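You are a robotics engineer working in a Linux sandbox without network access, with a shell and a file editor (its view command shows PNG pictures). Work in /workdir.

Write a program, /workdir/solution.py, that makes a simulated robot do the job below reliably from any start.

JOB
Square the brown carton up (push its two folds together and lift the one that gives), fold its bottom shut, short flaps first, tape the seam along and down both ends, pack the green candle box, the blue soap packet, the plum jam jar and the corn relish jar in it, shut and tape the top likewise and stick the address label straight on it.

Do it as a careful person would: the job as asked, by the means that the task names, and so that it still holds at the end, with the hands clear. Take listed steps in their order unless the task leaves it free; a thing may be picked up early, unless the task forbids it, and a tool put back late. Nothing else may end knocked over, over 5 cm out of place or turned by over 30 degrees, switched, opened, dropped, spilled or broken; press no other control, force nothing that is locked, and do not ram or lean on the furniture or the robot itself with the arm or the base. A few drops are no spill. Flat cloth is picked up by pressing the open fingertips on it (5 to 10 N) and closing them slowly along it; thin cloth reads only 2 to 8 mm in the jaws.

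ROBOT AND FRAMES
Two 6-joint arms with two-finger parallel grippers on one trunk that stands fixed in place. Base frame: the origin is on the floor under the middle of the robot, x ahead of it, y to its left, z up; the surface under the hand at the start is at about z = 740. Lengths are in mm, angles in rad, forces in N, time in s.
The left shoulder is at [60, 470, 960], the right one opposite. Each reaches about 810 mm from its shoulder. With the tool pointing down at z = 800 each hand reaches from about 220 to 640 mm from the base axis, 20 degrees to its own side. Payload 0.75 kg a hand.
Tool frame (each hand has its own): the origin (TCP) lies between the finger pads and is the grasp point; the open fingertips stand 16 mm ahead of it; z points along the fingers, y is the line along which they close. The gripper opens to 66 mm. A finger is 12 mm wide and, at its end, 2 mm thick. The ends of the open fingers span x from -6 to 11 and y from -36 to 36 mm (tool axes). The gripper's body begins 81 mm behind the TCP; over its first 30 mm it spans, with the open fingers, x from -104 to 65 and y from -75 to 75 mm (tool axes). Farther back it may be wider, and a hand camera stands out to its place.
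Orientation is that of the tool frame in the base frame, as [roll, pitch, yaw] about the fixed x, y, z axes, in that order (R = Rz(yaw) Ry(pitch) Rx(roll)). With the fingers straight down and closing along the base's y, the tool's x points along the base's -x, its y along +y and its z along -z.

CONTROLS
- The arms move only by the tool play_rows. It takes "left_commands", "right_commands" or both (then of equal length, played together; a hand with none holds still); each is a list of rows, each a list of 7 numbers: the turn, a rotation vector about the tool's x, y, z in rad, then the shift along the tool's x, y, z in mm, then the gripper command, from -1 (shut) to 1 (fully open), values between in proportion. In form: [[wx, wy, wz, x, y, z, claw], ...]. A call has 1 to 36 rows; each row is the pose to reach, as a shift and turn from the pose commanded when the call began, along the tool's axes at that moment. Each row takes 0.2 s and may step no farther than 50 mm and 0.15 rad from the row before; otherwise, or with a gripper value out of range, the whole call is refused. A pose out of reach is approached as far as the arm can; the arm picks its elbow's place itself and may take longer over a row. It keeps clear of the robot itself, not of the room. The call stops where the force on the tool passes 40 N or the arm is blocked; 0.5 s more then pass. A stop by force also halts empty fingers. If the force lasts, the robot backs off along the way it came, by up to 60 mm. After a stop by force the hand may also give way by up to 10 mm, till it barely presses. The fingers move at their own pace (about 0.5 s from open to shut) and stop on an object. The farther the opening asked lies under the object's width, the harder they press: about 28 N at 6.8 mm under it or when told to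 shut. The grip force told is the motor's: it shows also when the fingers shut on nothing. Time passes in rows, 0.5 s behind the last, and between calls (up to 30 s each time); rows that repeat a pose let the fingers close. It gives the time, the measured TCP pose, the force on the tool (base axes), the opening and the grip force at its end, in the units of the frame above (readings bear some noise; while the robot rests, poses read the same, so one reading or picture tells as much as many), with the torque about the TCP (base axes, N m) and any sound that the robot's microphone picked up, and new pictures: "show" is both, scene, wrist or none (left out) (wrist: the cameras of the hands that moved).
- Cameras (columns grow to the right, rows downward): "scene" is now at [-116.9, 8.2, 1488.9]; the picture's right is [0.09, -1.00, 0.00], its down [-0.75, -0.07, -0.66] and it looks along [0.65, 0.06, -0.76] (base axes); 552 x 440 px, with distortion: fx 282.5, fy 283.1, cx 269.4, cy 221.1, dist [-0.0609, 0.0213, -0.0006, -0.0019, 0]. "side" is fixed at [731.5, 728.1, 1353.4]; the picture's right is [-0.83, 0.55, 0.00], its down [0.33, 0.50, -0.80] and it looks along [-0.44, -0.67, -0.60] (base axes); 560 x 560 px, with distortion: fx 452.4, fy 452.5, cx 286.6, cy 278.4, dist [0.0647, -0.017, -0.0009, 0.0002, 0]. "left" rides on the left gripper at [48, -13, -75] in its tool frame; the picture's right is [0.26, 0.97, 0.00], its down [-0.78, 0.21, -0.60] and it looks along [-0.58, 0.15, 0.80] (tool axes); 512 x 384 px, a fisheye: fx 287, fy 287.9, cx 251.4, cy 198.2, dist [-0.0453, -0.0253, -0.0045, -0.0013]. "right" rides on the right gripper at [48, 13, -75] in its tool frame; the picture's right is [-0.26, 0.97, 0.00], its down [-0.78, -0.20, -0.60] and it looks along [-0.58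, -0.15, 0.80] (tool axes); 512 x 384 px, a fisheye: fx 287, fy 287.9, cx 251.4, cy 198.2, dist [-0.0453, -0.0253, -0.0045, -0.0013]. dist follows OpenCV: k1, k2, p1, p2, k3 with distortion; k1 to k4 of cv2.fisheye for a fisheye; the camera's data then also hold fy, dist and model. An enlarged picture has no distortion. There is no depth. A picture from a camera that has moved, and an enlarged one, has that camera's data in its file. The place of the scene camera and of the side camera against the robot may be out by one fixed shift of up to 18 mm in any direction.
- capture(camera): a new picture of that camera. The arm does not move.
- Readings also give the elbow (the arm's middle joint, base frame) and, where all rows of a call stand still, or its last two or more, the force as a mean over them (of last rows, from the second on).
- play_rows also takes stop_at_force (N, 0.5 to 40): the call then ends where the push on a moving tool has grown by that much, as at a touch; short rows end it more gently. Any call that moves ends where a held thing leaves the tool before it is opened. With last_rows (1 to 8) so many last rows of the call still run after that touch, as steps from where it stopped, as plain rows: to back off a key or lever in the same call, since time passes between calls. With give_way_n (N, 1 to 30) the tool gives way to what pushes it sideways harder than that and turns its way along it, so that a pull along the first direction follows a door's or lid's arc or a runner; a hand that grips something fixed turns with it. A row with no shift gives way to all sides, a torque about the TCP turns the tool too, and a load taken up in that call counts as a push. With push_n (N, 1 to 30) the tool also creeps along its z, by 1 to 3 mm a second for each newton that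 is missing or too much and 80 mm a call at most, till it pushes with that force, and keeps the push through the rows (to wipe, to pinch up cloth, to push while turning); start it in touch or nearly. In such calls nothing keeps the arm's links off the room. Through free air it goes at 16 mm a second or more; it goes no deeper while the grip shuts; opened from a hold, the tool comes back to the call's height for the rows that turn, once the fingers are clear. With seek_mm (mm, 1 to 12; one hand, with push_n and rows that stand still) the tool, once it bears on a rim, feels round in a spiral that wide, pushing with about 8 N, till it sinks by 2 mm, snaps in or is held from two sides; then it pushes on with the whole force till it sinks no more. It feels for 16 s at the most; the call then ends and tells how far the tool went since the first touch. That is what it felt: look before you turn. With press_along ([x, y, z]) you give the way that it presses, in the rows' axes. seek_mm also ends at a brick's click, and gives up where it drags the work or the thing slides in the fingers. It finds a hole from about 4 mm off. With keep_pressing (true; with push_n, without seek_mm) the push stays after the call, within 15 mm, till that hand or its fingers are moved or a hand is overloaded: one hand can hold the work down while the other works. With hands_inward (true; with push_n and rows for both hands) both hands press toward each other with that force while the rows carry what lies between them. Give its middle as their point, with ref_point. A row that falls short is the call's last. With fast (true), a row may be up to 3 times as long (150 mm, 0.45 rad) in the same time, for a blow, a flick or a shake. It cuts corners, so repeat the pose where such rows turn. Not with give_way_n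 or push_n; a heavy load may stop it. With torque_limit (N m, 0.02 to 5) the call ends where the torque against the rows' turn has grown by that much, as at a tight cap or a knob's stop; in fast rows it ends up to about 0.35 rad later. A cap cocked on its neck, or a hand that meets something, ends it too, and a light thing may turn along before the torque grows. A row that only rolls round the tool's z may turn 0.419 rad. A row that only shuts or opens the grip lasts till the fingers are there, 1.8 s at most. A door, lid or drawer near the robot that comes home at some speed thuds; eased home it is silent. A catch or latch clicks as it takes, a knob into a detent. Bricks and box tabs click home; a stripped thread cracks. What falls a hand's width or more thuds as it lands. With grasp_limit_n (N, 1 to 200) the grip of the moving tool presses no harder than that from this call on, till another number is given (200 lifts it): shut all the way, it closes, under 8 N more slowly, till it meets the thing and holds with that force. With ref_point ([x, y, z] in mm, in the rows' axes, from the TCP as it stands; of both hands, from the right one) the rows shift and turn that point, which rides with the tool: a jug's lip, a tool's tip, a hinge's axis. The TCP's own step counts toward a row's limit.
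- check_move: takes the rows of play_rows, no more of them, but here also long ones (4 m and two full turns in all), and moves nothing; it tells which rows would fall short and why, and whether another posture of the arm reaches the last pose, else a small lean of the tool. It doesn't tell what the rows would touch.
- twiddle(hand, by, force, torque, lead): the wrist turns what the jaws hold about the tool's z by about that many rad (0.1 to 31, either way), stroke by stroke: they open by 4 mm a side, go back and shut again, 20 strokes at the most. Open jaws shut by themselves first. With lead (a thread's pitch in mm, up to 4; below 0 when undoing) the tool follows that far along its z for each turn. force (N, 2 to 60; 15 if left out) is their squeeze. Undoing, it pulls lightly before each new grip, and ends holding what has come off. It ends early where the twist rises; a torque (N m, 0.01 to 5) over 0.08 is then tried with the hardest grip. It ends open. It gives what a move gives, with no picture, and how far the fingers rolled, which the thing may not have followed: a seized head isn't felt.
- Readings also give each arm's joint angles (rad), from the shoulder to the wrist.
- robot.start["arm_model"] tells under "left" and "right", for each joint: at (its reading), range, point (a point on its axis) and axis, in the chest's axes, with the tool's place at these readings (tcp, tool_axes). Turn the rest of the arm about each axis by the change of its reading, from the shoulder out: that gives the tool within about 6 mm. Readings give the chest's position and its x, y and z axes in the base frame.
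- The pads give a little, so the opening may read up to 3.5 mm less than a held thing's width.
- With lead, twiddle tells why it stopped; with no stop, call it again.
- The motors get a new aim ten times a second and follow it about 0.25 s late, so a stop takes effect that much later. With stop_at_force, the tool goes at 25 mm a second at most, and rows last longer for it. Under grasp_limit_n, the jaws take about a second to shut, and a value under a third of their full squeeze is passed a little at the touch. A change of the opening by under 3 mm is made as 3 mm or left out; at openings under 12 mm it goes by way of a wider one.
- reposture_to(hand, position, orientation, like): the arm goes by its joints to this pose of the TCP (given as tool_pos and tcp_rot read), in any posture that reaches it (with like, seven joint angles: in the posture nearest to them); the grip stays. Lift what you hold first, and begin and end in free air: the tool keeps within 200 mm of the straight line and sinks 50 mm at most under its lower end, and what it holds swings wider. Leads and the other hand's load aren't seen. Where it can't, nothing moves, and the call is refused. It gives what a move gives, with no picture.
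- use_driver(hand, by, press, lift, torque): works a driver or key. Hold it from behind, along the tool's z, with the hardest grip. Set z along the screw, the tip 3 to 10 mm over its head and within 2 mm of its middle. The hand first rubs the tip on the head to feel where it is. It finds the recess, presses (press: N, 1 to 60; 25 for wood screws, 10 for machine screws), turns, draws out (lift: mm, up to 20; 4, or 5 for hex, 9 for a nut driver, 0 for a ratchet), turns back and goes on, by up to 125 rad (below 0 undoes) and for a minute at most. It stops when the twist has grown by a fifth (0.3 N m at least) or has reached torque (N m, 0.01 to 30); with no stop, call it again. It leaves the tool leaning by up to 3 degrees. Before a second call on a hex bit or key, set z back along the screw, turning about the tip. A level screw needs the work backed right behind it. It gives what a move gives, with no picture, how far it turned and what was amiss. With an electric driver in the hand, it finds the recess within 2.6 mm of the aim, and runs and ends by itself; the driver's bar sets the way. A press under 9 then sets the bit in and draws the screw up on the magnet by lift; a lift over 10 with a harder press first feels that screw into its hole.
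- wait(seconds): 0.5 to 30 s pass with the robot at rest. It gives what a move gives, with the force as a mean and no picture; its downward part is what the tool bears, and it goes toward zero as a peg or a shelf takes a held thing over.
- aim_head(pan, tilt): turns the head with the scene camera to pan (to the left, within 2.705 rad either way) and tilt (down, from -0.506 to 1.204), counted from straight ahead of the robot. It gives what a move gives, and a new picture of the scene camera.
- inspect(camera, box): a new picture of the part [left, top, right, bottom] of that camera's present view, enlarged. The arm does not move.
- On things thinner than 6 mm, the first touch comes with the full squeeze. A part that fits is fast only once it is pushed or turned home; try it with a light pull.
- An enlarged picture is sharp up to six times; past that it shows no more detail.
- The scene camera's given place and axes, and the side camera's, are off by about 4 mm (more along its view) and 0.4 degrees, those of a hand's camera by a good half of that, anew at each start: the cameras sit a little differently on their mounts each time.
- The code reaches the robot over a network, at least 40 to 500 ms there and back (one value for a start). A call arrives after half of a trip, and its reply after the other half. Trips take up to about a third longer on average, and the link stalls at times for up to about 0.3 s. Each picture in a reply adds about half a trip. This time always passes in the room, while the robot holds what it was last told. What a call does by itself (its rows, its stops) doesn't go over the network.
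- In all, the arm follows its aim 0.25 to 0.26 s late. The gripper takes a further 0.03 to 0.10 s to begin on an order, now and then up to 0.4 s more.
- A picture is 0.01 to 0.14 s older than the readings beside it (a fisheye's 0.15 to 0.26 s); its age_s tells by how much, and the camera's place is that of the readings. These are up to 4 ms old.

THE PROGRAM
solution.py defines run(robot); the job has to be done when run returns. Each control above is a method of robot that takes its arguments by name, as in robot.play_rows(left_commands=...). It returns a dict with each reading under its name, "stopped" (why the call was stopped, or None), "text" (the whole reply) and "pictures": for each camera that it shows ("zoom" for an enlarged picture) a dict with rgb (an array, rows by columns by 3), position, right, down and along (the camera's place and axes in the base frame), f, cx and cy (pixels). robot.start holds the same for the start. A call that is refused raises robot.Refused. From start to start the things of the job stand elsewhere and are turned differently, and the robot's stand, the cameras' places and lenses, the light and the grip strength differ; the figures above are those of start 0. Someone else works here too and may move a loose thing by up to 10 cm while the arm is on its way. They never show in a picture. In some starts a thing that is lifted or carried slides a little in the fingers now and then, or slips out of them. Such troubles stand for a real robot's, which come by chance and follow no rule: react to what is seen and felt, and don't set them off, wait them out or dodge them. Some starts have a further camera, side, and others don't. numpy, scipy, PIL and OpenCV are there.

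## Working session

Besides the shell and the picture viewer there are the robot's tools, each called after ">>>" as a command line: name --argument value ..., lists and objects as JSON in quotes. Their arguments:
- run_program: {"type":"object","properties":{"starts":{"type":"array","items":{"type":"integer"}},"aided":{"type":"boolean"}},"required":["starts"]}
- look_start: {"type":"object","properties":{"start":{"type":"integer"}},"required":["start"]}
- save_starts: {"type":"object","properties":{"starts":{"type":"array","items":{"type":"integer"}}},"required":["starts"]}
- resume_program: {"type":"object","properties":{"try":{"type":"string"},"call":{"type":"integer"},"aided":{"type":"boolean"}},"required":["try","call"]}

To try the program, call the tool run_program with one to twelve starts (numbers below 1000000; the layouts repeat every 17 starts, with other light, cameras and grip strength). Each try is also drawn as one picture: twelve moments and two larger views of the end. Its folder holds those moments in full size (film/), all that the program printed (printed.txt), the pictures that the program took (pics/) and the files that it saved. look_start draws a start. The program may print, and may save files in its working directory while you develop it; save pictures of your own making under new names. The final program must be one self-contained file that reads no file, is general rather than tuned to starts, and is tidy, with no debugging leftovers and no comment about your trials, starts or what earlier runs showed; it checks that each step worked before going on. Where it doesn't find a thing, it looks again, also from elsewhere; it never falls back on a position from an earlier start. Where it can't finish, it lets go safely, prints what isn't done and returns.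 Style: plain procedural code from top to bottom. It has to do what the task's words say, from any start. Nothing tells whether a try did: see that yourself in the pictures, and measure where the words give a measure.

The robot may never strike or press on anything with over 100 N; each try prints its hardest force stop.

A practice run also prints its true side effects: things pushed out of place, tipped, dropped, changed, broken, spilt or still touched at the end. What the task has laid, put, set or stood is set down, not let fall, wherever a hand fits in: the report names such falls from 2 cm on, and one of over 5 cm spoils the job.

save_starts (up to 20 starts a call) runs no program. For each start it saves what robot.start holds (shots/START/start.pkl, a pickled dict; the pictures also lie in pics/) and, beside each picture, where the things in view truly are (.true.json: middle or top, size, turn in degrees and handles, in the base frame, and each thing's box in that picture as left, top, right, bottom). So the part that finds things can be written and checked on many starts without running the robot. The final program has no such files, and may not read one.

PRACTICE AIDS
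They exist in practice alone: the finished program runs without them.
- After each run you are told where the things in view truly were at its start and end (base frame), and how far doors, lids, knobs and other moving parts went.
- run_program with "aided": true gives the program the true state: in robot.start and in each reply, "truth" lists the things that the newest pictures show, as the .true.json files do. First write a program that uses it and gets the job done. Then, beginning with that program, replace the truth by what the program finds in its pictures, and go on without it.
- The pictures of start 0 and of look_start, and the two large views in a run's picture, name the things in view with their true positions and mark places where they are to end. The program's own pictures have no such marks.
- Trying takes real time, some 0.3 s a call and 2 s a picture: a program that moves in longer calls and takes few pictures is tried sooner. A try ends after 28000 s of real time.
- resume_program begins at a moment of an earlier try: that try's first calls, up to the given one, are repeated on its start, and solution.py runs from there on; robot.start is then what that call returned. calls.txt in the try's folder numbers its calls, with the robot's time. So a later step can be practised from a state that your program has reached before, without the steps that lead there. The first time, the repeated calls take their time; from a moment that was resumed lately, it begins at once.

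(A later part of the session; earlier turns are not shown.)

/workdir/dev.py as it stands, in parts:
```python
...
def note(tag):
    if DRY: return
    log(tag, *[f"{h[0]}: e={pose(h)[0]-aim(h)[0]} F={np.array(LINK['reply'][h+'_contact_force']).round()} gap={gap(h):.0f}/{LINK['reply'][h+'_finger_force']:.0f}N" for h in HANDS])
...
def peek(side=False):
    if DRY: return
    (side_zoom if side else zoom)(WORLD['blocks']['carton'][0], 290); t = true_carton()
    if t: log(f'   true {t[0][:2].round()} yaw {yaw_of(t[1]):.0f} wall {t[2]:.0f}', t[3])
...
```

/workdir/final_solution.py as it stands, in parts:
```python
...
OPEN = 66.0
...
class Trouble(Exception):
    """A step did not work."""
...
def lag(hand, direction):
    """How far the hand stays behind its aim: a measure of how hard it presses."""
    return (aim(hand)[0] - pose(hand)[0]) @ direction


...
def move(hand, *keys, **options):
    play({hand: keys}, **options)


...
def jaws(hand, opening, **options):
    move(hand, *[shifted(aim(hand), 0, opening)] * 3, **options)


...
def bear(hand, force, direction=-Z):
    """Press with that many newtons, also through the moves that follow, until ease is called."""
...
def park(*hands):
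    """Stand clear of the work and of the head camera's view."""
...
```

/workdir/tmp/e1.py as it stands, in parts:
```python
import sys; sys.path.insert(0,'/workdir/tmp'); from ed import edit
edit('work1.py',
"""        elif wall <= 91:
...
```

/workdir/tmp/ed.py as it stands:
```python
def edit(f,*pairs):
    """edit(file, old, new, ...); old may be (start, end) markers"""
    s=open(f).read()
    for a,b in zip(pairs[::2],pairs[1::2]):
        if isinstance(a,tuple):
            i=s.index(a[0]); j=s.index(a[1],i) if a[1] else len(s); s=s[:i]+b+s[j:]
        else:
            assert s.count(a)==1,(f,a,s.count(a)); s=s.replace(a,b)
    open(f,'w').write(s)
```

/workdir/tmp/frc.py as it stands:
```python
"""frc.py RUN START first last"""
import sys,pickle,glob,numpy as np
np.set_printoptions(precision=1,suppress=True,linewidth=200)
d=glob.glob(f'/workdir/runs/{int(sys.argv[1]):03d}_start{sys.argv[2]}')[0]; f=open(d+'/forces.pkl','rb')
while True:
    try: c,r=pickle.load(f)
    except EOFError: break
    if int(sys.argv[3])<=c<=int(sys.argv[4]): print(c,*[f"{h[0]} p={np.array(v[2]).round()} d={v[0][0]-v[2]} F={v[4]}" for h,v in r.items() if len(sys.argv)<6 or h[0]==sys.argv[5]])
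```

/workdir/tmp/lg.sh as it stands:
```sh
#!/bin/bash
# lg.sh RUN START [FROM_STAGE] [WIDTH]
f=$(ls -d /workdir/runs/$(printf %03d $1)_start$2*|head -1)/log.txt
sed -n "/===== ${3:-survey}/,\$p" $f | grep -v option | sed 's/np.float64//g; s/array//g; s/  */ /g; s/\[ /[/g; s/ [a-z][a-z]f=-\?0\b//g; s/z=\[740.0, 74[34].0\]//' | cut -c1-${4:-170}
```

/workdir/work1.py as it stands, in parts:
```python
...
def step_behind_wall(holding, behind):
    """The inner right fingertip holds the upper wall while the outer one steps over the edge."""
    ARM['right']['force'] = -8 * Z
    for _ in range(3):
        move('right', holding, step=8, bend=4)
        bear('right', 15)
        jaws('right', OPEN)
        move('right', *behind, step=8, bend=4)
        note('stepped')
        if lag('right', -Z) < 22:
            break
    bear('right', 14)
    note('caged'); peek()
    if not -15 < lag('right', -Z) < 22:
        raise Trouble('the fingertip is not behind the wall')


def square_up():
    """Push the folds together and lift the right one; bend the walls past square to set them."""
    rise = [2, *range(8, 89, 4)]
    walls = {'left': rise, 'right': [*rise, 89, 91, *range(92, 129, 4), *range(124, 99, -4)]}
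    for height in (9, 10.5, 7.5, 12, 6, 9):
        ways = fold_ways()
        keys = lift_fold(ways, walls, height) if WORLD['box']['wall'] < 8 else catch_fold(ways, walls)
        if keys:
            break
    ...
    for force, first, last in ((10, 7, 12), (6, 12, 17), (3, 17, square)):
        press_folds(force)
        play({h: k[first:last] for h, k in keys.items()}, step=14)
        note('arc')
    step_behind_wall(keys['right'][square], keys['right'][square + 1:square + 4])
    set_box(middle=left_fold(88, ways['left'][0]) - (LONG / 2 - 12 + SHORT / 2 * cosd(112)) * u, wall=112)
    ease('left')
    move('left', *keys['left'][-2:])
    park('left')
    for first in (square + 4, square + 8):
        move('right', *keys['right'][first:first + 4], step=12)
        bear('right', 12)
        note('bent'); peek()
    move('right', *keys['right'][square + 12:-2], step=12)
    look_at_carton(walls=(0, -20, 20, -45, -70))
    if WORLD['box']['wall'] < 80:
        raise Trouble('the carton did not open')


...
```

```bash
cd /workdir && export OMP_NUM_THREADS=1; python3 tmp/so3.py 117 131 140 133 144 139 | cut -c1-100;  bash tmp/lg.sh 117 140 open_carton 200 | sed -n '1,/stand_up/p' | grep -v ' saw ' | head -40; bash tmp/lg.sh 117 131 open_carton 200 | grep -A8 'stepped' | head -12; grep -h -A1 ' caged' runs/117_*/log.txt | grep -v '^--' | sed 's/l: e=.* r:/r:/' | paste - - | cut -c1-170
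```

```text
117 131 wall 133
   84 lean  13 mid 131.3,  4.8 F   2,  4  cmd dz 3.8
   85 lean  13 mid 118.7, 14.7 F   3,  4  cmd dz 3.5
   86 lean   1 mid 112.0, 13.1 F  -6, 15  cmd dz -23.7
   87 lean   0 mid 110.7, 12.7 F  -8, 17  cmd dz -23.8
   88 lean  25 mid 130.9,-12.2 F  -4,  8  cmd dz -17.7
   89 lean  24 mid 130.2,-18.8 F  -1,  7  cmd dz -18.3
   90 lean  23 mid 128.6,-25.7 F   2,  9  cmd dz -19.1
   91 lean  22 mid 126.8,-33.5 F   2,  6  cmd dz -17.6
   92 lean  21 mid 124.0,-39.8 F   1,  5  cmd dz -15.5
117 131 wall 94
   122 lean  13 mid  42.0, 13.1 F  -5, 16  cmd dz -9.0
   123 lean  13 mid  30.2, 14.2 F   2,  2  cmd dz 3.6
   124 lean   1 mid  24.2, 11.6 F  -3, 13  cmd dz -16.2
   125 lean  -0 mid  20.2, 11.6 F  -8, 13  cmd dz -16.6
   126 lean  25 mid  37.0, -2.8 F -14, 17  cmd dz -19.4
   127 lean  25 mid  38.9, -2.2 F -12, 15  cmd dz -16.7
117 133 wall 95
   116 lean  12 mid  44.5,  5.1 F  -3,  3  cmd dz 7.3
   117 lean  12 mid  30.0, 14.6 F  -1, -1  cmd dz 6.4
   118 lean   0 mid  21.9, 12.3 F  -3, 14  cmd dz -16.1
   119 lean   0 mid  21.8, 12.0 F  -3, 14  cmd dz -16.3
   120 lean  25 mid  36.5, -1.6 F -11, 16  cmd dz -18.8
   121 lean  25 mid  38.3, -2.6 F  -8, 15  cmd dz -16.6
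117 139 wall 109
   104 lean  13 mid  67.9,  6.9 F  -4,  1  cmd dz 5.9
   105 lean  13 mid  52.6, 15.8 F   2,  3  cmd dz 1.3
   106 lean   1 mid  47.1, 13.4 F  -4, 15  cmd dz -19.3
   107 lean   0 mid  45.5, 14.1 F  -6, 15  cmd dz -19.4
   108 lean  25 mid  66.8, -5.9 F  -4, 14  cmd dz -17.8
117 140 wall 132
   122 lean  13 mid 124.4,  8.7 F  -1,  3  cmd dz 6.5
   123 lean  12 mid 110.5, 17.4 F   1,  4  cmd dz 5.7
   124 lean   1 mid 104.1, 14.7 F  -4, 14  cmd dz -20.2
   125 lean  -0 mid 100.3, 15.2 F  -9, 15  cmd dz -20.1
   126 lean  25 mid 120.3, -7.2 F  -3,  7  cmd dz -15.0
   127 lean  24 mid 121.7,-15.2 F  -2,  9  cmd dz -14.7
   128 lean  24 mid 122.3,-17.7 F   1,  9  cmd dz -16.6
   129 lean  23 mid 120.5,-24.2 F   1,  8  cmd dz -15.7
   130 lean  22 mid 118.4,-32.1 F   0,  7  cmd dz -13.8
117 140 wall 107
   160 lean  13 mid  62.2,  6.3 F  -5,  3  cmd dz -4.2
   161 lean  12 mid  50.7, 10.3 F   1, -2  cmd dz 8.8
   162 lean   1 mid  46.3, 12.9 F  -1, 14  cmd dz -17.8
   163 lean  -0 mid  41.0, 12.3 F  -5, 14  cmd dz -17.6
   164 lean  25 mid  57.2, -8.1 F  -8, 13  cmd dz -13.5
117 144 wall 95
   96 lean  13 mid  47.1,  7.2 F  -2, -1  cmd dz 13.0
   97 lean  12 mid  29.7, 15.5 F  -1, -2  cmd dz 14.9
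   98 lean   0 mid  20.2, 12.9 F  -3, 18  cmd dz -15.4
   99 lean  -0 mid  19.8, 13.6 F  -2, 12  cmd dz -12.5
   100 lean   0 mid  20.3, 13.6 F  -3, 12  cmd dz -15.3
   101 lean  -0 mid  19.9, 13.6 F  -1, 17  cmd dz -17.9
   102 lean   0 mid  20.6, 12.9 F  -2, 13  cmd dz -17.7
   103 lean  24 mid  32.4, -1.9 F  -6,  9  cmd dz -3.0
   104 lean  24 mid  32.3, -2.2 F  -7, 12  cmd dz -7.7
[49 107.5] ===== open_carton
[49 107.5] ===== free_carton()
[51 115.0] look [353. -43.] yaw 103 wall 2 m 0.94 err [-5. 1. 0. 0.] 
[61 124.7] dragged l: e=[-0.1 -0.1 0. ] F=[4. 0. 1.] gap=66/0N r: e=[-5.1 -4.7 -0.5] F=[-11. -13. 23.] gap=50/0N
[63 125.9] look [383. -13.] yaw 99 wall 2 m 0.96 err [-6. 1. -0. 0.] 
[63 125.9] ===== square_up()
[66 136.0] look [383. -13.] yaw 99 wall 2 m 0.92 err [-6. 1. -0. 0.] 
[70 139.0] !! ['stopped in row 1 (left hand): the force on the tool passed its limit at 40 N (the readings are from after the stop); the commanded pose is now the measured one']
[70 140.1] TROUBLE stopped in row 1 (left hand): the force on the tool passed its limit at 40 N (the readings are from after the stop); the commanded pose is now the measured one open_carton:1432 g:26
[77 155.5] marks [10636. 10623. 10700. 7855. 6618. 6646.]
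[78 155.5] look [383. -13.] yaw 99 wall 2 m 0.94 err [-6. 1. -0. 0.] 
[89 178.0] ===== free_carton()
[89 178.0] ===== square_up()
[92 189.3] look [383. -5.] yaw 98 wall 2 m 0.87 err [-5. 0. 0. 0.] 
[104 200.0] touch 1.4 -8.0
[117 210.9] squeezed at 9.3 l: e=[-0.1 -0.4 0.4] F=[-4. 19. 2.] gap=0/23N r: e=[0.1 0.6 0.7] F=[1. -20. -0.] gap=57/8N
[119 213.9] lifted -9.3 l: e=[0.1 -1.4 0.6] F=[-4. 13. -1.] gap=0/23N r: e=[2.4 1.4 7.8] F=[2. -14. 3.] gap=56/5N
[120 213.9] true [388. 22.] yaw 99 wall 31 
[121 215.6] arc l: e=[-0.1 -0.8 -1.7] F=[1. 4. -5.] gap=0/23N r: e=[1.7 3.1 9.3] F=[-3. -12. 8.] gap=55/3N
[122 217.2] arc l: e=[-0.8 -1. -0.6] F=[-4. 7. 1.] gap=0/23N r: e=[-0.1 4.7 9.6] F=[5. 0. 3.] gap=54/1N
[123 218.8] arc l: e=[0.1 0.8 -2.1] F=[-3. 5. 1.] gap=0/23N r: e=[-0.1 2.5 7.2] F=[6. 2. 4.] gap=54/0N
[126 224.1] stepped l: e=[1.6 0.4 -2.1] F=[-4. 9. 9.] gap=0/23N r: e=[3.4 -4.6 0.5] F=[-3. -4. 7.] gap=66/0N
[132 228.9] caged l: e=[1.6 0.4 -2.1] F=[-4. 8. 7.] gap=0/23N r: e=[-3.8 -7.4 -24.5] F=[1. 1. 5.] gap=66/0N
[133 228.9] true [395. -68.] yaw 98 wall 132 tilt=3 z=740 
[133 228.9] TROUBLE the fingertip is not behind the wall open_carton:1432 g:2608 square_up:1338 step_behind_wall:1318
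[140 244.4] marks [5147. 5119. 7373. 12131. 12128. 8720.]
[141 244.4] look [401. -122.] yaw 99 wall 75 m 0.85 err [-4. 0. 0. 0.] 
[142 244.4] ===== square_up()
[145 257.1] look [401. -122.] yaw 99 wall 75 m 0.87 err [-4. 0. 0. 0.] 
[159 271.6] arc l: e=[0.7 -2.6 2.1] F=[-4. 13. 0.] gap=0/24N r: e=[-1. 7. 1.7] F=[-2. -8. 5.] gap=54/1N
[160 273.1] arc l: e=[1.3 -2.8 2.1] F=[-4. 7. 0.] gap=0/22N r: e=[-0. 6.5 2.1] F=[-5. -6. 3.] gap=54/2N
[161 274.7] arc l: e=[0.1 -1.7 2.3] F=[-2. 4. 1.] gap=0/23N r: e=[-1. 2.9 1.6] F=[6. 2. -2.] gap=54/1N
[164 280.1] stepped l: e=[6.4 2.6 -1.7] F=[-2. 13. 0.] gap=0/23N r: e=[3.9 -7.7 1.1] F=[-4. -8. 13.] gap=66/0N
[164 280.1] caged l: e=[6.4 2.6 -1.7] F=[-2. 13. 0.] gap=0/23N r: e=[3.9 -7.7 1.1] F=[-4. -8. 13.] gap=66/0N
[165 280.1] true [413. -149.] yaw 98 wall 107 
[171 291.9] bent l: e=[-3.2 1.1 0.1] F=[3. -0. -1.] gap=0/23N r: e=[-3.9 0.9 -11.5] F=[-0. 6. 10.] gap=66/0N
[172 291.9] true [404. -126.] yaw 99 wall 126 
[174 294.2] bent l: e=[-3.2 1.1 0.1] F=[2. 0. 0.] gap=0/23N r: e=[-0.5 -6.6 -5.1] F=[-4. -8. 13.] gap=66/0N
[175 294.2] true [408. -102.] yaw 98 wall 135 
[177 296.3] look [403. -133.] yaw 98 wall 118 m 0.89 err [-4. 1. -0. -1.] 
[88 153.9] stepped l: e=[0. 2.3 -2.3] F=[-4. 8. 6.] gap=0/26N r: e=[-1. -3.8 -0.7] F=[-3. -4. 8.] gap=66/1N
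[94 158.7] caged l: e=[-0.1 2.2 -2.2] F=[-5. 9. 7.] gap=0/25N r: e=[-6.7 -9.1 -27.9] F=[1. 1. 5.] gap=66/1N
[95 158.7] true [392. -38.] yaw 89 wall 133 tilt=2 z=740 
[95 158.7] TROUBLE the fingertip is not behind the wall open_carton:1432 g:2608 square_up:1338 step_behind_wall:1318
[102 173.9] marks [6201. 6215. 6946. 12539. 12595. 9350.]
[103 173.9] look [393. -92.] yaw 91 wall 77 m 0.95 err [-4. 6. 0. 0.] 
[104 173.9] saw tape [546. 404. -88.] m 0.77 err [-5. 1. -0.]
[104 173.9] saw candle [397. 471. -99.] m 0.59 err [-6. 5. -4.]
[104 173.9] saw soap [367. 348. -160.] m 0.58 err [-3. 7. 4.]
--
[126 209.0] stepped l: e=[5.8 4.7 -1.9] F=[-4. 19. 1.] gap=0/26N r: e=[2.5 -7.4 6.3] F=[-7. -15. 17.] gap=65/0N
[127 209.8] caged l: e=[6. 4.8 -1.9] F=[-4. 17. 4.] gap=0/26N r: e=[2.9 -5.5 6.3] F=[-5. -13. 15.] gap=65/0N
[123 248.2] caged r: e=[ 6.1 -5.   8.1] F=[ -2. -11.  16.] gap=65/0N	[124 248.2]    true [382.  -5.] yaw 98 wall 94 
[107 223.9] caged r: e=[ 3.5 -6.1  6.2] F=[ -5. -10.  15.] gap=66/0N	[108 223.9]    true [ 423. -111.] yaw 85 wall 98 
[87 189.8] caged r: e=[ 5.6 -5.   8. ] F=[ -4. -10.  14.] gap=66/0N	[88 189.8]    true [421. -51.] yaw 82 wall 99 
[111 219.8] caged r: e=[ 0.7 -4.2 -3.6] F=[ 1.  1. 13.] gap=66/0N	[112 219.8]    true [ 443. -139.] yaw 79 wall 117 tilt=2 z=740 
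[94 158.7] caged r: e=[ -6.7  -9.1 -27.9] F=[1. 1. 5.] gap=66/1N	[95 158.7]    true [392. -38.] yaw 89 wall 133 tilt=2 z=740 
[127 209.8] caged r: e=[ 2.9 -5.5  6.3] F=[ -5. -13.  15.] gap=65/0N	[128 209.8]    true [ 382. -112.] yaw 98 wall 94 
[96 182.6] caged r: e=[-0.2 -3.8  3.8] F=[-2. -6. 12.] gap=66/0N	[97 182.6]    true [432. -25.] yaw 73 wall 104 tilt=2 z=740 lbf=8
[121 207.7] caged r: e=[ 6.3 -6.8  7.3] F=[-4. -9. 15.] gap=66/0N	[122 207.7]    true [ 394. -143.] yaw 103 wall 95 
[91 181.5] caged r: e=[ 0.9 -2.6 -6.4] F=[ 2.  2. 13.] gap=66/0N	[92 181.5]    true [366. -11.] yaw 90 wall 116 tilt=1 z=740 
[100 186.4] caged r: e=[ 4.3 -7.1  6. ] F=[ -5. -11.  14.] gap=65/0N	[101 186.4]    true [425.  -6.] yaw 87 wall 98 
[108 201.7] caged r: e=[ 2.8 -3.7  4.3] F=[-3. -4. 14.] gap=66/0N	[109 201.7]    true [ 419. -114.] yaw 87 wall 109 tilt=2 z=740 
[132 228.9] caged r: e=[ -3.8  -7.4 -24.5] F=[1. 1. 5.] gap=66/0N	[133 228.9]    true [395. -68.] yaw 98 wall 132 tilt=3 z=740 
[164 280.1] caged r: e=[ 3.9 -7.7  1.1] F=[-4. -8. 13.] gap=66/0N	[165 280.1]    true [ 413. -149.] yaw 98 wall 107 
[104 195.9] caged r: e=[  6.1 -12.5   6.6] F=[ 9. -4. 12.] gap=66/0N	[105 195.9]    true [ 495. -140.] yaw 109 wall 95 
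```

```bash
cd /workdir && export OMP_NUM_THREADS=1; python3 - <<'E'
exec(open('tmp/ed.py').read())
edit('work1.py',
("        bear('right', 15)", "def square_up"),
"""        bear('right', 14)
        jaws('right', OPEN)
        move('right', *behind, step=8, bend=4)
        note('caged'); peek()
        if lag('right', -Z) < 22:
            return
    raise Trouble('the fingertip is not behind the wall')


""",
"""    park('left')
    for first in""", """    park('left')
    bear('right', 13)
    for first in""")
E
grep -E '^\[(4[0-9]|5[0-9]|6[0-9]|7[0-9]|8[0-9]|9[0-2]) ' runs/117_start140/log.txt | cut -c1-170; python3 tmp/frc.py 117 140 65 71 l; python3 tmp/frc.py 117 140 91 104 l; grep -E '^\[(6[0-9]|7[0-9]|8[0-9]) ' runs/116_start140/log.txt | cut -c1-170; python3 tmp/frc.py 116 140 65 75 l
```

```text
[45 107.5] look [372. -36.] yaw 103 wall 2 m 0.85 err [13.  7. -0.  0.] 
[45 107.5]    view left [15.7  0.1 12.2  1.3 -3.8 -0.4] [-4.1 -5.1  0.8  0.8 -0.6  0.4] 0.78
[45 107.5]    view left [17.7 -6.4 11.3  1.3 -2.5 -1.8] [ 0.4 -7.4  2.1  1.1  0.2  0.2] 0.87
[45 107.5]    view left [-2.   3.6  0.4  1.6  0.6 -5.1] [-3.2 -1.6  1.3  0.3  0.   0.1] 0.59
[45 107.5]    view left [12.3  0.  -6.4  5.2  0.6 -3. ] [ 3.1 -6.   1.   1.   0.6 -0.1] 0.88
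[45 107.5]    view left [11.8 -0.3 -1.4  3.4 -1.3 -1.7] [-1.3 -6.4 -0.3  1.   0.   0.3] 0.93
[45 107.5]    view right [13.1 13.5 11.2 -3.4 -2.7  0.7] [-0.9  3.8 -1.7 -0.7 -0.3 -0.2] 0.74
[45 107.5]    view right [15.2  9.   8.  -3.  -2.8  2.1] [ 1.1 -1.  -0.6  0.1  0.1 -0.2] 0.8
[45 107.5]    view right [11.6  4.2 -5.7 -1.5 -1.2  2.5] [ 3.6 -0.8 -2.7  0.1  0.8 -0.2] 0.73
[45 107.5]    view right [ 5.6 10.7 -0.7 -2.1 -1.8  4. ] [ 0.8 -0.5 -1.1  0.1  0.3 -0.2] 0.86
[45 107.5]    view right [14.4 10.1  6.5 -3.2 -3.3  2. ] [-0.5  1.7  0.  -0.4 -0.  -0.1] 0.73
[45 107.5]    view scene [ 1.6 -4.5 -3.9  0.3 -0.1  0.1] [-3.7 -8.9 -1.7  0.4 -0.2  0.5] 0.94
[46 107.5] look [353. -43.] yaw 103 wall 2 m 0.94 err [-5.  1.  0.  0.] 
[47 107.5]    saw tape [445. 418. -98.] m 0.70 err [-6. -4. -1.]
[47 107.5]    saw candle [303. 367. -98.] m 0.56 err [-6.  3.  1.]
[47 107.5]    saw soap [306. 244.   8.] m 0.62 err [-8. -1.  4.]
[47 107.5]    saw jam [223. 348.   0.] m 0.65 err [-5. -0.  0.]
[47 107.5]    saw relish [216. 234.   0.] m 0.58 err [-7. -1.  0.]
[48 107.5]    saw address [ 403. -361.  -88.] m 0.90 err [-5. -0.  0.]
[49 107.5]    saw leaflet [ 643. -111.   -2.] m 0.38
[49 107.5] ===== open_carton
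[49 107.5]    open_carton right option 4/8 margin 0.62 q4 0.74 elbow 1.25 {'feeder': 3}
[49 107.5]    open_carton left option 18/54 margin 0.50 q4 0.44 elbow 1.54 {'blue soap packet': 14}
[49 107.5]    open_carton right option 0/2 margin 0.62 q4 0.74 elbow 1.40 {'feeder': 3}
[49 107.5] ===== free_carton()
[49 107.5]    free_carton right option 4/8 margin 0.62 q4 0.74 elbow 1.25 {'feeder': 3}
[49 107.5]    free_carton left option 18/54 margin 0.50 q4 0.44 elbow 1.54 {'blue soap packet': 14}
[49 107.5]    free_carton right option 0/2 margin 0.62 q4 0.74 elbow 1.40 {'feeder': 3}
[49 107.5]    free_carton right option 0/1 margin 0.60 q4 0.72 elbow 1.53 {'feeder': 1}
[49 107.5]    option: drag [32.4 36.1  0. ]
[49 107.5]    free_carton right option 0/18 margin 0.35 q4 0.91 elbow 1.03 {}
[51 115.0] look [353. -43.] yaw 103 wall 2 m 0.94 err [-5.  1.  0.  0.] 
[61 124.7] dragged l: e=[-0.1 -0.1  0. ] F=[4. 0. 1.] gap=66/0N r: e=[-5.1 -4.7 -0.5] F=[-11. -13.  23.] gap=50/0N
[63 125.9] look [383. -13.] yaw 99 wall 2 m 0.96 err [-6.  1. -0.  0.] 
[63 125.9]    free_carton right option 0/8 margin 0.57 q4 0.72 elbow 1.13 {}
[63 125.9]    free_carton left option 2/81 margin 0.51 q4 0.42 elbow 1.56 {'red tape gun': 3, 'blue soap packet': 13}
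[63 125.9]    free_carton right option 0/2 margin 0.61 q4 0.72 elbow 1.34 {}
[63 125.9]    free_carton right option 0/1 margin 0.59 q4 0.69 elbow 1.50 {'feeder': 12}
[63 125.9]    free_carton right option 0/8 margin 0.57 q4 0.72 elbow 1.13 {}
[63 125.9]    free_carton left option 2/81 margin 0.51 q4 0.42 elbow 1.56 {'red tape gun': 3, 'blue soap packet': 13}
[63 125.9]    free_carton right option 0/2 margin 0.61 q4 0.72 elbow 1.34 {}
[63 125.9] ===== square_up()
[63 125.9]    square_up right option 0/8 margin 0.57 q4 0.72 elbow 1.13 {}
[63 125.9]    square_up left option 2/81 margin 0.51 q4 0.42 elbow 1.56 {'red tape gun': 3, 'blue soap packet': 13}
[63 125.9]    square_up right option 0/2 margin 0.61 q4 0.72 elbow 1.34 {}
[63 125.9]    square_up left option 0/1 margin 0.51 q4 0.42 elbow 1.56 {'red tape gun': 3, 'blue soap packet': 13}
[64 133.0]    square_up right option 0/1 margin 0.61 q4 0.72 elbow 1.25 {}
[66 136.0] look [383. -13.] yaw 99 wall 2 m 0.92 err [-6.  1. -0.  0.] 
[70 139.0] !! ['stopped in row 1 (left hand): the force on the tool passed its limit at 40 N (the readings are from after the stop); the commanded pose is now the measure
[70 140.1] TROUBLE stopped in row 1 (left hand): the force on the tool passed its limit at 40 N (the readings are from after the stop); the commanded pose is now the meas
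[77 155.5]    marks [10636. 10623. 10700.  7855.  6618.  6646.]
[78 155.5] look [383. -13.] yaw 99 wall 2 m 0.94 err [-6.  1. -0.  0.] 
[79 155.5]    saw tape [445. 418. -98.] m 0.75 err [-6. -4. -1.]
[79 155.5]    saw candle [303. 366. -98.] m 0.55 err [-6.  2.  1.]
[79 155.5]    saw soap [367. 226.   4.] m 0.59 err [-2.  1.  3.]
[79 155.5]    saw jam [223. 348.   0.] m 0.67 err [-5.  0.  0.]
[79 155.5]    saw relish [217. 234.   0.] m 0.72 err [-6. -1.  0.]
[79 155.5]    square_up right option 0/8 margin 0.57 q4 0.72 elbow 1.13 {}
[79 155.5]    square_up left option 4/81 margin 0.68 q4 0.32 elbow 1.92 {'green candle box': 13, 'blue soap packet': 5, 'corn relish jar': 15}
[79 155.5]    square_up right option 0/2 margin 0.57 q4 0.72 elbow 1.13 {}
[79 155.5]    square_up left option 1/12 margin 0.61 q4 0.43 elbow 1.68 {'carton': -7, 'red tape gun': -3}
[82 162.2]    saw soap [367. 227.   1.] m 0.55 err [-2.  2.  0.]
[85 166.2]    option: slide blue soap packet [367.2 227.5] [315.  497.5] 85.0 [-25, 123]
[89 178.0] ===== free_carton()
[89 178.0]    free_carton right option 0/8 margin 0.57 q4 0.72 elbow 1.13 {}
[89 178.0]    free_carton left option 1/81 margin 0.58 q4 0.32 elbow 1.72 {'corn relish jar': 15}
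[89 178.0]    free_carton right option 0/2 margin 0.61 q4 0.72 elbow 1.34 {}
[89 178.0]    free_carton right option 0/1 margin 0.59 q4 0.69 elbow 1.50 {'feeder': 12}
[89 178.0]    free_carton right option 0/8 margin 0.57 q4 0.72 elbow 1.13 {}
[89 178.0]    free_carton left option 1/81 margin 0.58 q4 0.32 elbow 1.72 {'corn relish jar': 15}
[89 178.0]    free_carton right option 0/2 margin 0.61 q4 0.72 elbow 1.34 {}
[89 178.0] ===== square_up()
[89 178.0]    square_up right option 0/8 margin 0.57 q4 0.72 elbow 1.13 {}
[89 178.0]    square_up left option 1/81 margin 0.58 q4 0.32 elbow 1.72 {'corn relish jar': 15}
[89 178.0]    square_up right option 0/2 margin 0.61 q4 0.72 elbow 1.34 {}
[89 178.0]    square_up left option 0/1 margin 0.58 q4 0.32 elbow 1.72 {'corn relish jar': 15}
[90 185.4]    square_up right option 0/1 margin 0.61 q4 0.72 elbow 1.25 {}
[92 189.3] look [383.  -5.] yaw 98 wall 2 m 0.87 err [-5.  0.  0.  0.] 
65 l p=[382. 220. 810.] d=[-4.3  1.4 -6.1] F=[1.0, -0.1, 2.1]
67 l p=[381. 221. 808.] d=[-0.8 -1.1 -2.5] F=[-2.3, 0.7, 0.7]
68 l p=[381. 220. 808.] d=[-0.8 -0.6 -2.6] F=[-1.0, 1.0, 0.8]
69 l p=[389. 217. 789.] d=[-11.    7.5 -27.9] F=[-8.5, 7.2, 33.8]
70 l p=[390. 216. 790.] d=[-11.6   8.  -31.6] F=[-0.4, -0.9, 1.7]
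71 l p=[390. 216. 790.] d=[0. 0. 0.] F=[-0.9, 0.5, 1.7]
91 l p=[322. 212. 808.] d=[ 1.7 -3.  -1.8] F=[-1.2, 3.1, 0.6]
93 l p=[325. 221. 809.] d=[0.4 0.7 6.3] F=[3.2, -2.0, -3.1]
94 l p=[324. 221. 809.] d=[0.8 0.4 6.1] F=[3.4, -3.0, -3.1]
95 l p=[325. 225. 764.] d=[-1.6  2.  -3.6] F=[0.9, 0.0, 3.1]
96 l p=[325. 226. 761.] d=[-0.7  1.5 -3.3] F=[-0.6, 0.4, 1.5]
97 l p=[325. 226. 759.] d=[ 0.8  0.3 -4. ] F=[-6.4, 7.6, 12.6]
98 l p=[325. 226. 759.] d=[ 1.  -0.5  1.7] F=[0.1, -2.4, 2.7]
99 l p=[325. 226. 759.] d=[ 1.  -0.6  1.7] F=[0.9, -2.0, 3.1]
100 l p=[325. 226. 759.] d=[ 1.  -0.6  1.7] F=[-0.1, -2.4, 2.2]
101 l p=[325. 226. 759.] d=[ 1.  -0.6  1.7] F=[-1.0, -2.3, 1.9]
102 l p=[325. 226. 759.] d=[ 1.  -0.6  1.7] F=[0.0, -1.8, 2.6]
103 l p=[325. 226. 759.] d=[ 1.  -0.7  1.7] F=[1.4, -1.6, 0.9]
104 l p=[325. 226. 759.] d=[ 1.1 -0.7  1.7] F=[-2.8, 2.1, 6.5]
[61 124.8] dragged l: e=[-0.4 -0.2 -0.1] F=[3. 1. 2.] gap=66/0N r: e=[-5.3 -4.8 -0.2] F=[-12. -12.  24.] gap=50/1N
[63 126.0] look [383. -12.] yaw 99 wall 2 m 0.95 err [-5.  1.  0.  0.] 
[63 126.0]    free_carton right option 0/8 margin 0.56 q4 0.72 elbow 1.13 {}
[63 126.0]    free_carton left option 2/81 margin 0.52 q4 0.42 elbow 1.57 {'red tape gun': 3, 'blue soap packet': 12}
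[63 126.0]    free_carton right option 0/2 margin 0.61 q4 0.72 elbow 1.33 {}
[63 126.0]    free_carton right option 0/1 margin 0.58 q4 0.70 elbow 1.49 {'feeder': 12}
[63 126.0]    free_carton right option 0/8 margin 0.56 q4 0.72 elbow 1.13 {}
[63 126.0]    free_carton left option 2/81 margin 0.52 q4 0.42 elbow 1.57 {'red tape gun': 3, 'blue soap packet': 12}
[63 126.0]    free_carton right option 0/2 margin 0.61 q4 0.72 elbow 1.33 {}
[63 126.0] ===== square_up()
[63 126.0]    square_up right option 0/8 margin 0.56 q4 0.72 elbow 1.13 {}
[63 126.0]    square_up left option 2/81 margin 0.52 q4 0.42 elbow 1.57 {'red tape gun': 3, 'blue soap packet': 12}
[63 126.0]    square_up right option 0/2 margin 0.61 q4 0.72 elbow 1.33 {}
[63 126.0]    square_up left option 0/1 margin 0.52 q4 0.42 elbow 1.57 {'red tape gun': 3, 'blue soap packet': 12}
[64 133.0]    square_up right option 0/1 margin 0.61 q4 0.72 elbow 1.24 {}
[66 136.0] look [383. -12.] yaw 99 wall 2 m 0.94 err [-5.  1.  0.  0.] 
[78 146.7] touch 1.7 -8.4
[89 156.1] squeezed at 9.5 l: e=[1.6 0.5 0.7] F=[-5. 21.  0.] gap=0/26N r: e=[-2.1  1.4  0.7] F=[  2. -21.  -0.] gap=57/11N
65 l p=[381. 222. 810.] d=[-4.6  0.9 -6.3] F=[1.0, -0.1, 2.1]
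67 l p=[381. 222. 810.] d=[-4.3  0.6 -5.2] F=[0.8, -0.7, 2.4]
68 l p=[381. 222. 810.] d=[-4.3  0.6 -5.2] F=[1.7, -0.1, 1.7]
69 l p=[380. 224. 766.] d=[-3.3  0.9 -5.5] F=[0.6, -0.4, 2.0]
70 l p=[379. 225. 762.] d=[-1.1 -0.2 -3.2] F=[-0.8, 1.7, 2.2]
71 l p=[379. 225. 760.] d=[ 0.1 -0.8 -3.7] F=[-3.1, 3.6, 5.3]
72 l p=[379. 225. 760.] d=[ 1.1 -1.  -5.9] F=[-9.5, 9.9, 15.9]
73 l p=[379. 224. 760.] d=[ 2.  -0.2  3. ] F=[0.2, -0.4, 0.2]
74 l p=[379. 224. 760.] d=[1.9 0.1 2.8] F=[0.5, -0.7, -0.4]
75 l p=[379. 224. 760.] d=[1.9 0.1 2.8] F=[0.7, 0.1, 0.2]
```

```bash
cd /workdir && export OMP_NUM_THREADS=1; grep -n -B12 -A6 'TROUBLE' runs/116_start140/log.txt | grep -v ' saw ' | cut -c1-200 | head -70; sed -n '/^def draw_open_carton/,/^def fetch_out/p' work3.py
```

```text
262-[389 715.8] look [372. -13.] yaw 50 wall 89 m 0.75 err [-9.  3. -0.  0.] btf=-39 ftf=-53
263-[389 715.8]    pack,'blue soap packet' left option 0/1 margin 0.27 q4 1.00 elbow 0.66 {}
264-[391 717.6] look [375. -16.] yaw 50 wall 90 m 0.87 err [-5.  0. -0.  1.] btf=-39 ftf=-53
265-[397 726.2] placed l: e=[-1.2  1.3 -0.3] F=[-7.  8. -1.] gap=44/33N r: e=[ 0.3 -2.5 -0.8] F=[ 4. -2.  3.] gap=0/26N
266-[398 726.2]    true [381. -16.] yaw 50 wall 89 btf=-39
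267-[402 731.3]    in green candle box [ 42. -63. -76.] -2 0
268-[402 731.3]    in blue soap packet [ 40. -62. -41.] 0 0
269-[402 731.3] ===== pack,'plum jam jar'
270-[402 731.3]    option: yaw 41
271-[402 731.3]    pack,'plum jam jar' right option 0/4 margin 0.75 q4 1.19 elbow 1.20 {}
272-[404 736.8] look [379. -19.] yaw 50 wall 90 m 0.83 err [-6.  1. -0.  1.] btf=-38 ftf=-53
273-[411 745.1] !! ['right hand out of reach, approached as far as the arm can: row 3 (row 3: the arm would meet the other arm; short by 17.0 mm and 0.0 rad)', 'the right wrist leant on something, up 
274:[411 746.3] TROUBLE the right hand fell short pack:2190 draw_open_carton:2148 move:282 play:272
275-[412 746.3] !! ['right hand out of reach, approached as far as the arm can: row 1 (row 1: the arm would meet the other arm; short by 22.0 mm and 0.017 rad)', 'the right wrist leant on something, u
276-[413 747.1] !! ['the right wrist leant on something, up to 9 N']
277-[418 763.8]    marks [7701.]
278-[419 763.8] look [368.  21.] yaw 43 wall 90 m 0.93 err [-6.  0. -0. -1.] 
def draw_open_carton(middle, yaw):
    """The right hand pinches the near flap from above and draws the carton there."""
    def keys(lean, flip):
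        def key(middle, u, opening):
            n = np.cross(Z, u)
            point = middle - (LONG / 2 + 2) * u - 40 * n + (RIM['upright'] - TABLE + 56) * Z
            return tips_at(point, axes(n * sind(lean) - Z * cosd(lean), flip * u), opening)

        pinch, there = key(WORLD['box']['middle'], WORLD['box']['u'], 50), key(middle, heading(yaw), 0)
        return [shifted(pinch, 50 * Z), pinch, there, shifted(there, 0, 50), shifted(there, 60 * Z, 50)]

    way = approach({'right': lambda: [keys(lean, flip) for lean in (0, 12) for flip in (1, -1)]}, look_at_carton)['right']
    move('right', way[1], step=15)
    jaws('right', 0)
    if not 1 < gap('right') < 7:
        raise Trouble('the near flap is not between the fingers')
    move('right', way[2], step=9)
    set_box(middle=middle, u=heading(yaw))
    jaws('right', 50)
    move('right', way[-1])
    park('right')
    look_at_carton()


def free_grips(name, least):
    """Ways to lift a good, empty where the carton is in the way; close to its flaps, the hand may lean away."""
    carton = WORLD['blocks']['carton']
    close = 'jar' not in name and distance_to_block(WORLD['things'][name][0], carton) < 70
    return [[shifted(k, 70 * Z), k, shifted(k, 110 * Z, 0)] if hand_room(k, carton) > least and (close or not more) else []
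            for more in (0, 18) for k in grips_on(name, PLACES[name][4] + more)]


def fetch_out(name):
```

```bash
cd /workdir && export OMP_NUM_THREADS=1; sed -n '/^def arm_balls/,$p' core.py; sed -n '/^def fetch_out/,$p' work3.py; python3 tmp/frc.py 116 140 402 413 | cut -c1-200
```

```text
def arm_balls(hand, Q, opening):
    """Centres and radii of the balls that stand for the arm and its load in the postures Q."""
    Q, s = np.atleast_2d(Q), -SIDE[hand]
    upper = Rotation.from_euler('ZY', np.c_[s * Q[:, 0], Q[:, 1]])
    fore = Rotation.from_euler('ZY', np.c_[s * Q[:, 0], Q[:, 1] + Q[:, 2]])
    R = (fore * Rotation.from_euler('ZYZ', np.c_[s * Q[:, 3], Q[:, 4], s * Q[:, 5]])).as_matrix()
    elbow = (shoulder(hand) + upper.apply(ELBOW))[:, None]
    wrist = elbow + fore.apply(FOREARM * Z)[:, None]
    balls = hand_balls(opening)
    if ARM[hand]['load'] is not None:
        balls = np.vstack([balls, ARM[hand]['load']])
    t = np.arange(1, 7)[None, :, None] / 6
    centres = [wrist + np.einsum('nij,mj->nmi', R, balls[:, :3] + HAND * Z),
               wrist + (elbow - wrist) * t, elbow + (shoulder(hand) - elbow) * t[:, :3]]
    return np.concatenate(centres, 1), np.r_[balls[:, 3], 40, 40, 28, 28, 30, 40, 35, 35, 35]


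def clearances(hand, Q, opening, skip=()):
    """For each thing, how far the arm keeps from it in each of the postures Q."""
    centres, radii = arm_balls(hand, Q, opening)
    out = {}
    for name, thing in {**ROOM, **WORLD['blocks']}.items():
        if name not in skip:
            out[name] = (distance_to_block(centres, thing) - radii).min(1)
    if 'arm' not in skip:
        other = HANDS[hand == 'left']
        theirs, their_radii = arm_balls(other, ARM[other]['q'], aim(other)[2])
        d = np.linalg.norm(centres[:, :, None] - theirs, axis=3) - radii[:, None] - their_radii
        out['arm'] = d.min((1, 2)) - 10
    return out


def clearance(hand, Q, opening, skip=()):
    return np.array(list(clearances(hand, Q, opening, skip).values()))


def trace(hand, keys, q):
    """The postures along the keys from q on, or None where the arm cannot follow."""
    out = [q]
    for position, R, _ in divide({hand: keys}, 30, 7)[hand]:
        q = inverse(hand, position, R, out[-1])
        if q is None or np.abs(q - out[-1]).max() > 0.6:
            return None
        out.append(q)
    return np.array(out)


def rate(hand, options, skip=('carton', 'arm'), held=False):
    """Of some lists of keys, the one with most to spare: its marks, number and first posture.

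    With held, the arm has to begin in the kind of posture that it has now.
    """
    found = [(-1000, None, None)]
    for i, keys in enumerate(options):
        for q in postures(hand, *keys[0][:2]) if keys else ():
            change = np.abs(q - ARM[hand]['q'])
            Q = None if held and change[3:].max() > 1.5 else trace(hand, keys, q)
            if Q is None:
                continue
            room = clearances(hand, Q, max(k[2] for k in keys), skip)
            room['table'] = 2.5 * room['table'] + 15
            room = np.min(list(room.values()))
            spare = min(0.2, *map(joint_margin, Q))
            bent = min(0.35, np.abs(Q[:, 4]).min(), 1.5 * (Q[:, 2].min() - CRANK))
            found.append((50 * spare + 30 * bent + min(room, 15) - 0.25 * change.sum() - 0.1 * i, i, q))
    return max(found, key=lambda f: f[0])


def choose(hand, options, skip=('carton', 'arm'), held=False):
    _, number, q = rate(hand, options, skip, held)
    if q is None:
        raise Trouble(f'the {hand} hand cannot get at its work')
    return number, q


def room_along(hand, keys, thing):
    """How far the arm keeps from a thing along the keys."""
    Q = trace(hand, keys, choose(hand, [keys])[1])
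    return clearances(hand, Q, max(k[2] for k in keys))[thing].min()


def joint_line(a, b):
    """Postures from a to b; while the wrist is nearly straight, it is the only joint to move."""
    nodes = [a, b]
    if a[4] * b[4] < 0 or abs(a[4]) < 0.1:
        q = a if abs(a[4]) < 0.25 else a + (b - a) * a[4] / (a[4] - b[4])
        nodes[1:1] = [np.r_[q[:4], np.clip(end[4], -0.25, 0.25), q[5]] for end in (a, b)]
    line = np.vstack([np.linspace(p, q, int(max(*np.abs(q - p) / 0.07, np.abs(q - p)[:3].sum() / 0.1)) + 2)[1:]
                      for p, q in zip(nodes, nodes[1:])])
    return line[np.abs(line[:, 4]) > 0.001]


def free_way(hand, goal, opening):
    """Postures that lead round the things to the goal posture."""
    start, rng, best = ARM[hand]['q'], np.random.default_rng(0), None
    room_start, room_goal = clearance(hand, [start, goal], opening).T[:, :, None] - 2
    for i in range(500):
        spread = min(0.5, 0.1 + i / 300) * np.array([0.7, 0.6, 0.7, 1, 1, 1])
        vias = [np.clip(start + (goal - start) * t + rng.normal([0, -0.15, 0, 0, 0, 0], spread),
                        LIMITS[:, 0] + 0.1, LIMITS[:, 1] - 0.1)
                for t in ([], [0.5], [0.1, 0.9])[min(i, 1 + i % 2)]]
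        nodes = [start, *vias, goal]
        path = np.vstack([joint_line(a, b) for a, b in zip(nodes, nodes[1:])])
        need = np.minimum(25, np.minimum(room_start + 60 * np.abs(path - start).max(1),
                                         room_goal + 60 * np.abs(path - goal).max(1)))
        lack = max(0, (need - clearance(hand, path, opening)).max())
        twist = np.abs(np.diff(path[:, 3]))[np.abs(path[1:, 4]) < 0.2].sum()
        cost = len(path) + 20 * lack + 8 * twist
        if best is None or cost < best[0]:
            best = cost, lack, path
        if best[1] == 0 and (i == 0 or i > 40):
            break
    if best[1] > 15:
        raise Trouble(f'no free way for the {hand} hand')
    return best[2]


def travel(hand, goal, opening, step=48):
    """Go round the things to the goal posture."""
    ARM[hand]['bias'] = np.zeros(6)
    for _ in range(5):
        path = free_way(hand, goal, max(opening, aim(hand)[2]))
        try:
            move(hand, *[(*forward(hand, q), opening) for q in path], step=step, bend=8)
        except Trouble as trouble:
            if 'fell short' not in str(trouble):
                raise
        if np.abs(joints(hand) - goal).max() < 0.3:
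            return
        ARM[hand]['q'] = read_posture(hand)
    raise Trouble(f'the {hand} arm does not take the posture')


def approach(options, look, skip=('carton', 'arm')):
    """Bring each hand to the start of its best list of keys, look again, and return the lists.

    options gives each hand a function that makes the lists from what was last seen.
    """
    for _ in range(4):
        picked = {}
        for hand, make in options.items():
            lists = make()
            picked[hand], q = choose(hand, lists, skip)
            travel(hand, q, lists[picked[hand]][0][2])
        look()
        keys = {hand: make()[picked[hand]] for hand, make in options.items()}
        if all(k and np.linalg.norm(k[0][0] - aim(h)[0]) < 18 and trace(h, k, ARM[h]['q']) is not None
               for h, k in keys.items()):
            play({h: k[:1] for h, k in keys.items()})
            settle(*keys)
            return keys
    raise Trouble('the work does not stay put')


def bend_elbow(hand):
    """An outstretched arm has to be drawn in by its joints."""
    q = joints(hand) - ARM[hand]['offset']
    q = q + (0.8 - q[2]) * np.array([0, -0.6, 1, 0, -0.4, 0])
    position, R = forward(hand, q)
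    LINK['reply'] = LINK['robot'].reposture_to(hand=hand, position=position.tolist(), like=np.insert(q, 2, 0).tolist(),
                                               orientation=Rotation.from_matrix(R).as_euler('xyz').tolist())
    adopt(hand)


def park(*hands):
    """Stand clear of the work and of the head camera's view."""
    for hand in hands:
        if joints(hand)[2] < CRANK + 0.18:
            bend_elbow(hand)
        out = heading(15 * SIDE[hand])
        position = shoulder(hand) + 260 * out + 130 * Z
        q = max(postures(hand, position, leaning(out, 0, -1)), key=joint_margin)
        travel(hand, q, aim(hand)[2])
def fetch_out(name):
    """Draw the carton away from a good, as far as the feeder allows, and set the good aside."""
    wall = np.linspace(at(-LONG / 2, -SHORT / 2, -50), at(LONG / 2, -SHORT / 2, -50), 9)
    way = max([0] + [way for way in range(20, 101, 10)
                     if distance_to_block(wall - way * Y, WORLD['blocks']['feeder']).min() > 18])
    park('left')
    draw_open_carton(WORLD['box']['middle'] - way * Y, yaw_of(WORLD['box']['u']))
    set_aside(name, [])
    park('left')


def packing_keys(name, pitch, offset):
    """Boxes go in tilted, so that the hand keeps off the back flap."""
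    a, b, c, tilt, _ = PLACES[name]
    u = WORLD['box']['u']
    keys = []
    for inward, up, least in ((1, 185, 20), (1, 110, 10), (0.5, 50, 0), (0.3, 6, 0), (0, 0, 0)):
        R = turn(u, -max(tilt, least)) @ leaning(u, pitch)
        rise = GOODS[name][2] / 2 * cosd(tilt) + GOODS[name][1] / 2 * sind(tilt) + 4
        keys.append((at(a, b + inward * 1.6 * tilt, FLOOR + c + rise + up) + R @ offset, R, 0))
    return keys


def pack(name):
    (middle, yaw), least = taping_place(), -16
    if rate('left', free_grips(name, least))[1] is None:
        fetch_out(name)
        least = -40
    if np.linalg.norm(WORLD['box']['middle'] - middle) > 30 or abs(yaw_of(WORLD['box']['u']) - yaw) > 10:
        draw_open_carton(middle, yaw)
    keys = take(name, lambda: free_grips(name, least))
    pitch = np.degrees(np.arcsin(keys[1][1][2, 0]))
    note('gripped')
    offset = keys[1][1].T @ (keys[1][0] - WORLD['things'][name][0])
    move('left', keys[2], step=20)
    keys = approach({'left': lambda: [packing_keys(name, pitch, offset)]}, look_at_carton)['left']
    try:
        move('left', *keys[1:3], step=16)
        settle('left')
        move('left', *keys[3:], step=7)
    except Trouble as trouble:
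        print(f'{name}: {trouble}')
    note('placed'); peek()
    if (pose('left')[0] - keys[-1][0])[2] > (27 if gap('left') > 20 else 60):
        raise Trouble(f'the {name} has not gone into its place')
    let_go(min(OPEN, GOODS[name][1] + 14))
    withdraw('left', 35, step=10)
    move('left', *[shifted(k, 0, aim('left')[2]) for k in keys[1::-1]], step=20)
    see_goods()
403 l p=[ 419.   -9. 1008.] d=[-2.3 -0.2 24.9] F=[0.3, 0.7, -2.9] r p=[ 331. -134.  966.] d=[ 0.1  3.5 -4.1] F=[-4.0, -4.1, -0.4]
405 l p=[ 419.   -9. 1008.] d=[-2.3 -0.2 24.9] F=[-0.2, 0.6, -3.2] r p=[ 336. -136.  971.] d=[-1.2 -1.6  8.1] F=[4.2, 5.2, 0.4]
406 l p=[ 419.  -10. 1008.] d=[-2.3 -0.1 24.9] F=[-0.5, 0.1, -1.9] r p=[ 334. -137.  963.] d=[-3.6  0.2 -9.8] F=[-0.4, 0.8, 0.9]
407 l p=[ 419.  -10. 1008.] d=[-2.3 -0.1 24.8] F=[-0.8, 0.1, -4.0] r p=[ 334. -137.  914.] d=[ -3.2  -0.6 -10.5] F=[0.8, 0.1, 1.1]
408 l p=[ 419.  -10. 1008.] d=[-2.3 -0.1 24.8] F=[-1.0, 0.3, -3.6] r p=[ 334. -137.  912.] d=[-3.3 -0.7 -8.6] F=[2.7, 1.3, 12.3]
409 l p=[ 419.   -9. 1008.] d=[-2.3 -0.2 24.8] F=[1.2, 1.1, -2.2] r p=[307. -89. 913.] d=[-2.3  3.2 -7.1] F=[-3.9, -7.0, 0.2]
410 l p=[ 420.   -8. 1008.] d=[-3.4 -1.1 24.7] F=[0.3, 1.3, -2.6] r p=[306. -88. 912.] d=[-1.2  2.2 -6.1] F=[-2.6, -4.7, -1.4]
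411 l p=[ 420.   -8. 1028.] d=[-3.  -1.5  4.5] F=[1.1, 2.6, 5.3] r p=[304. -89. 945.] d=[ 0.7  3.6 42.3] F=[0.1, 0.4, -4.9]
412 l p=[ 420.   -8. 1029.] d=[-3.2 -1.4  3.6] F=[2.2, 3.2, 7.3] r p=[304. -89. 946.] d=[-0.2  0.4 41.6] F=[-0.6, -1.2, -5.4]
413 l p=[ 412.   -2. 1040.] d=[-3.4  0.2 20.1] F=[-0.7, 1.6, -2.5] r p=[303. -86. 957.] d=[  0.5  -2.8 -11.2] F=[0.4, 0.0, -3.9]
```

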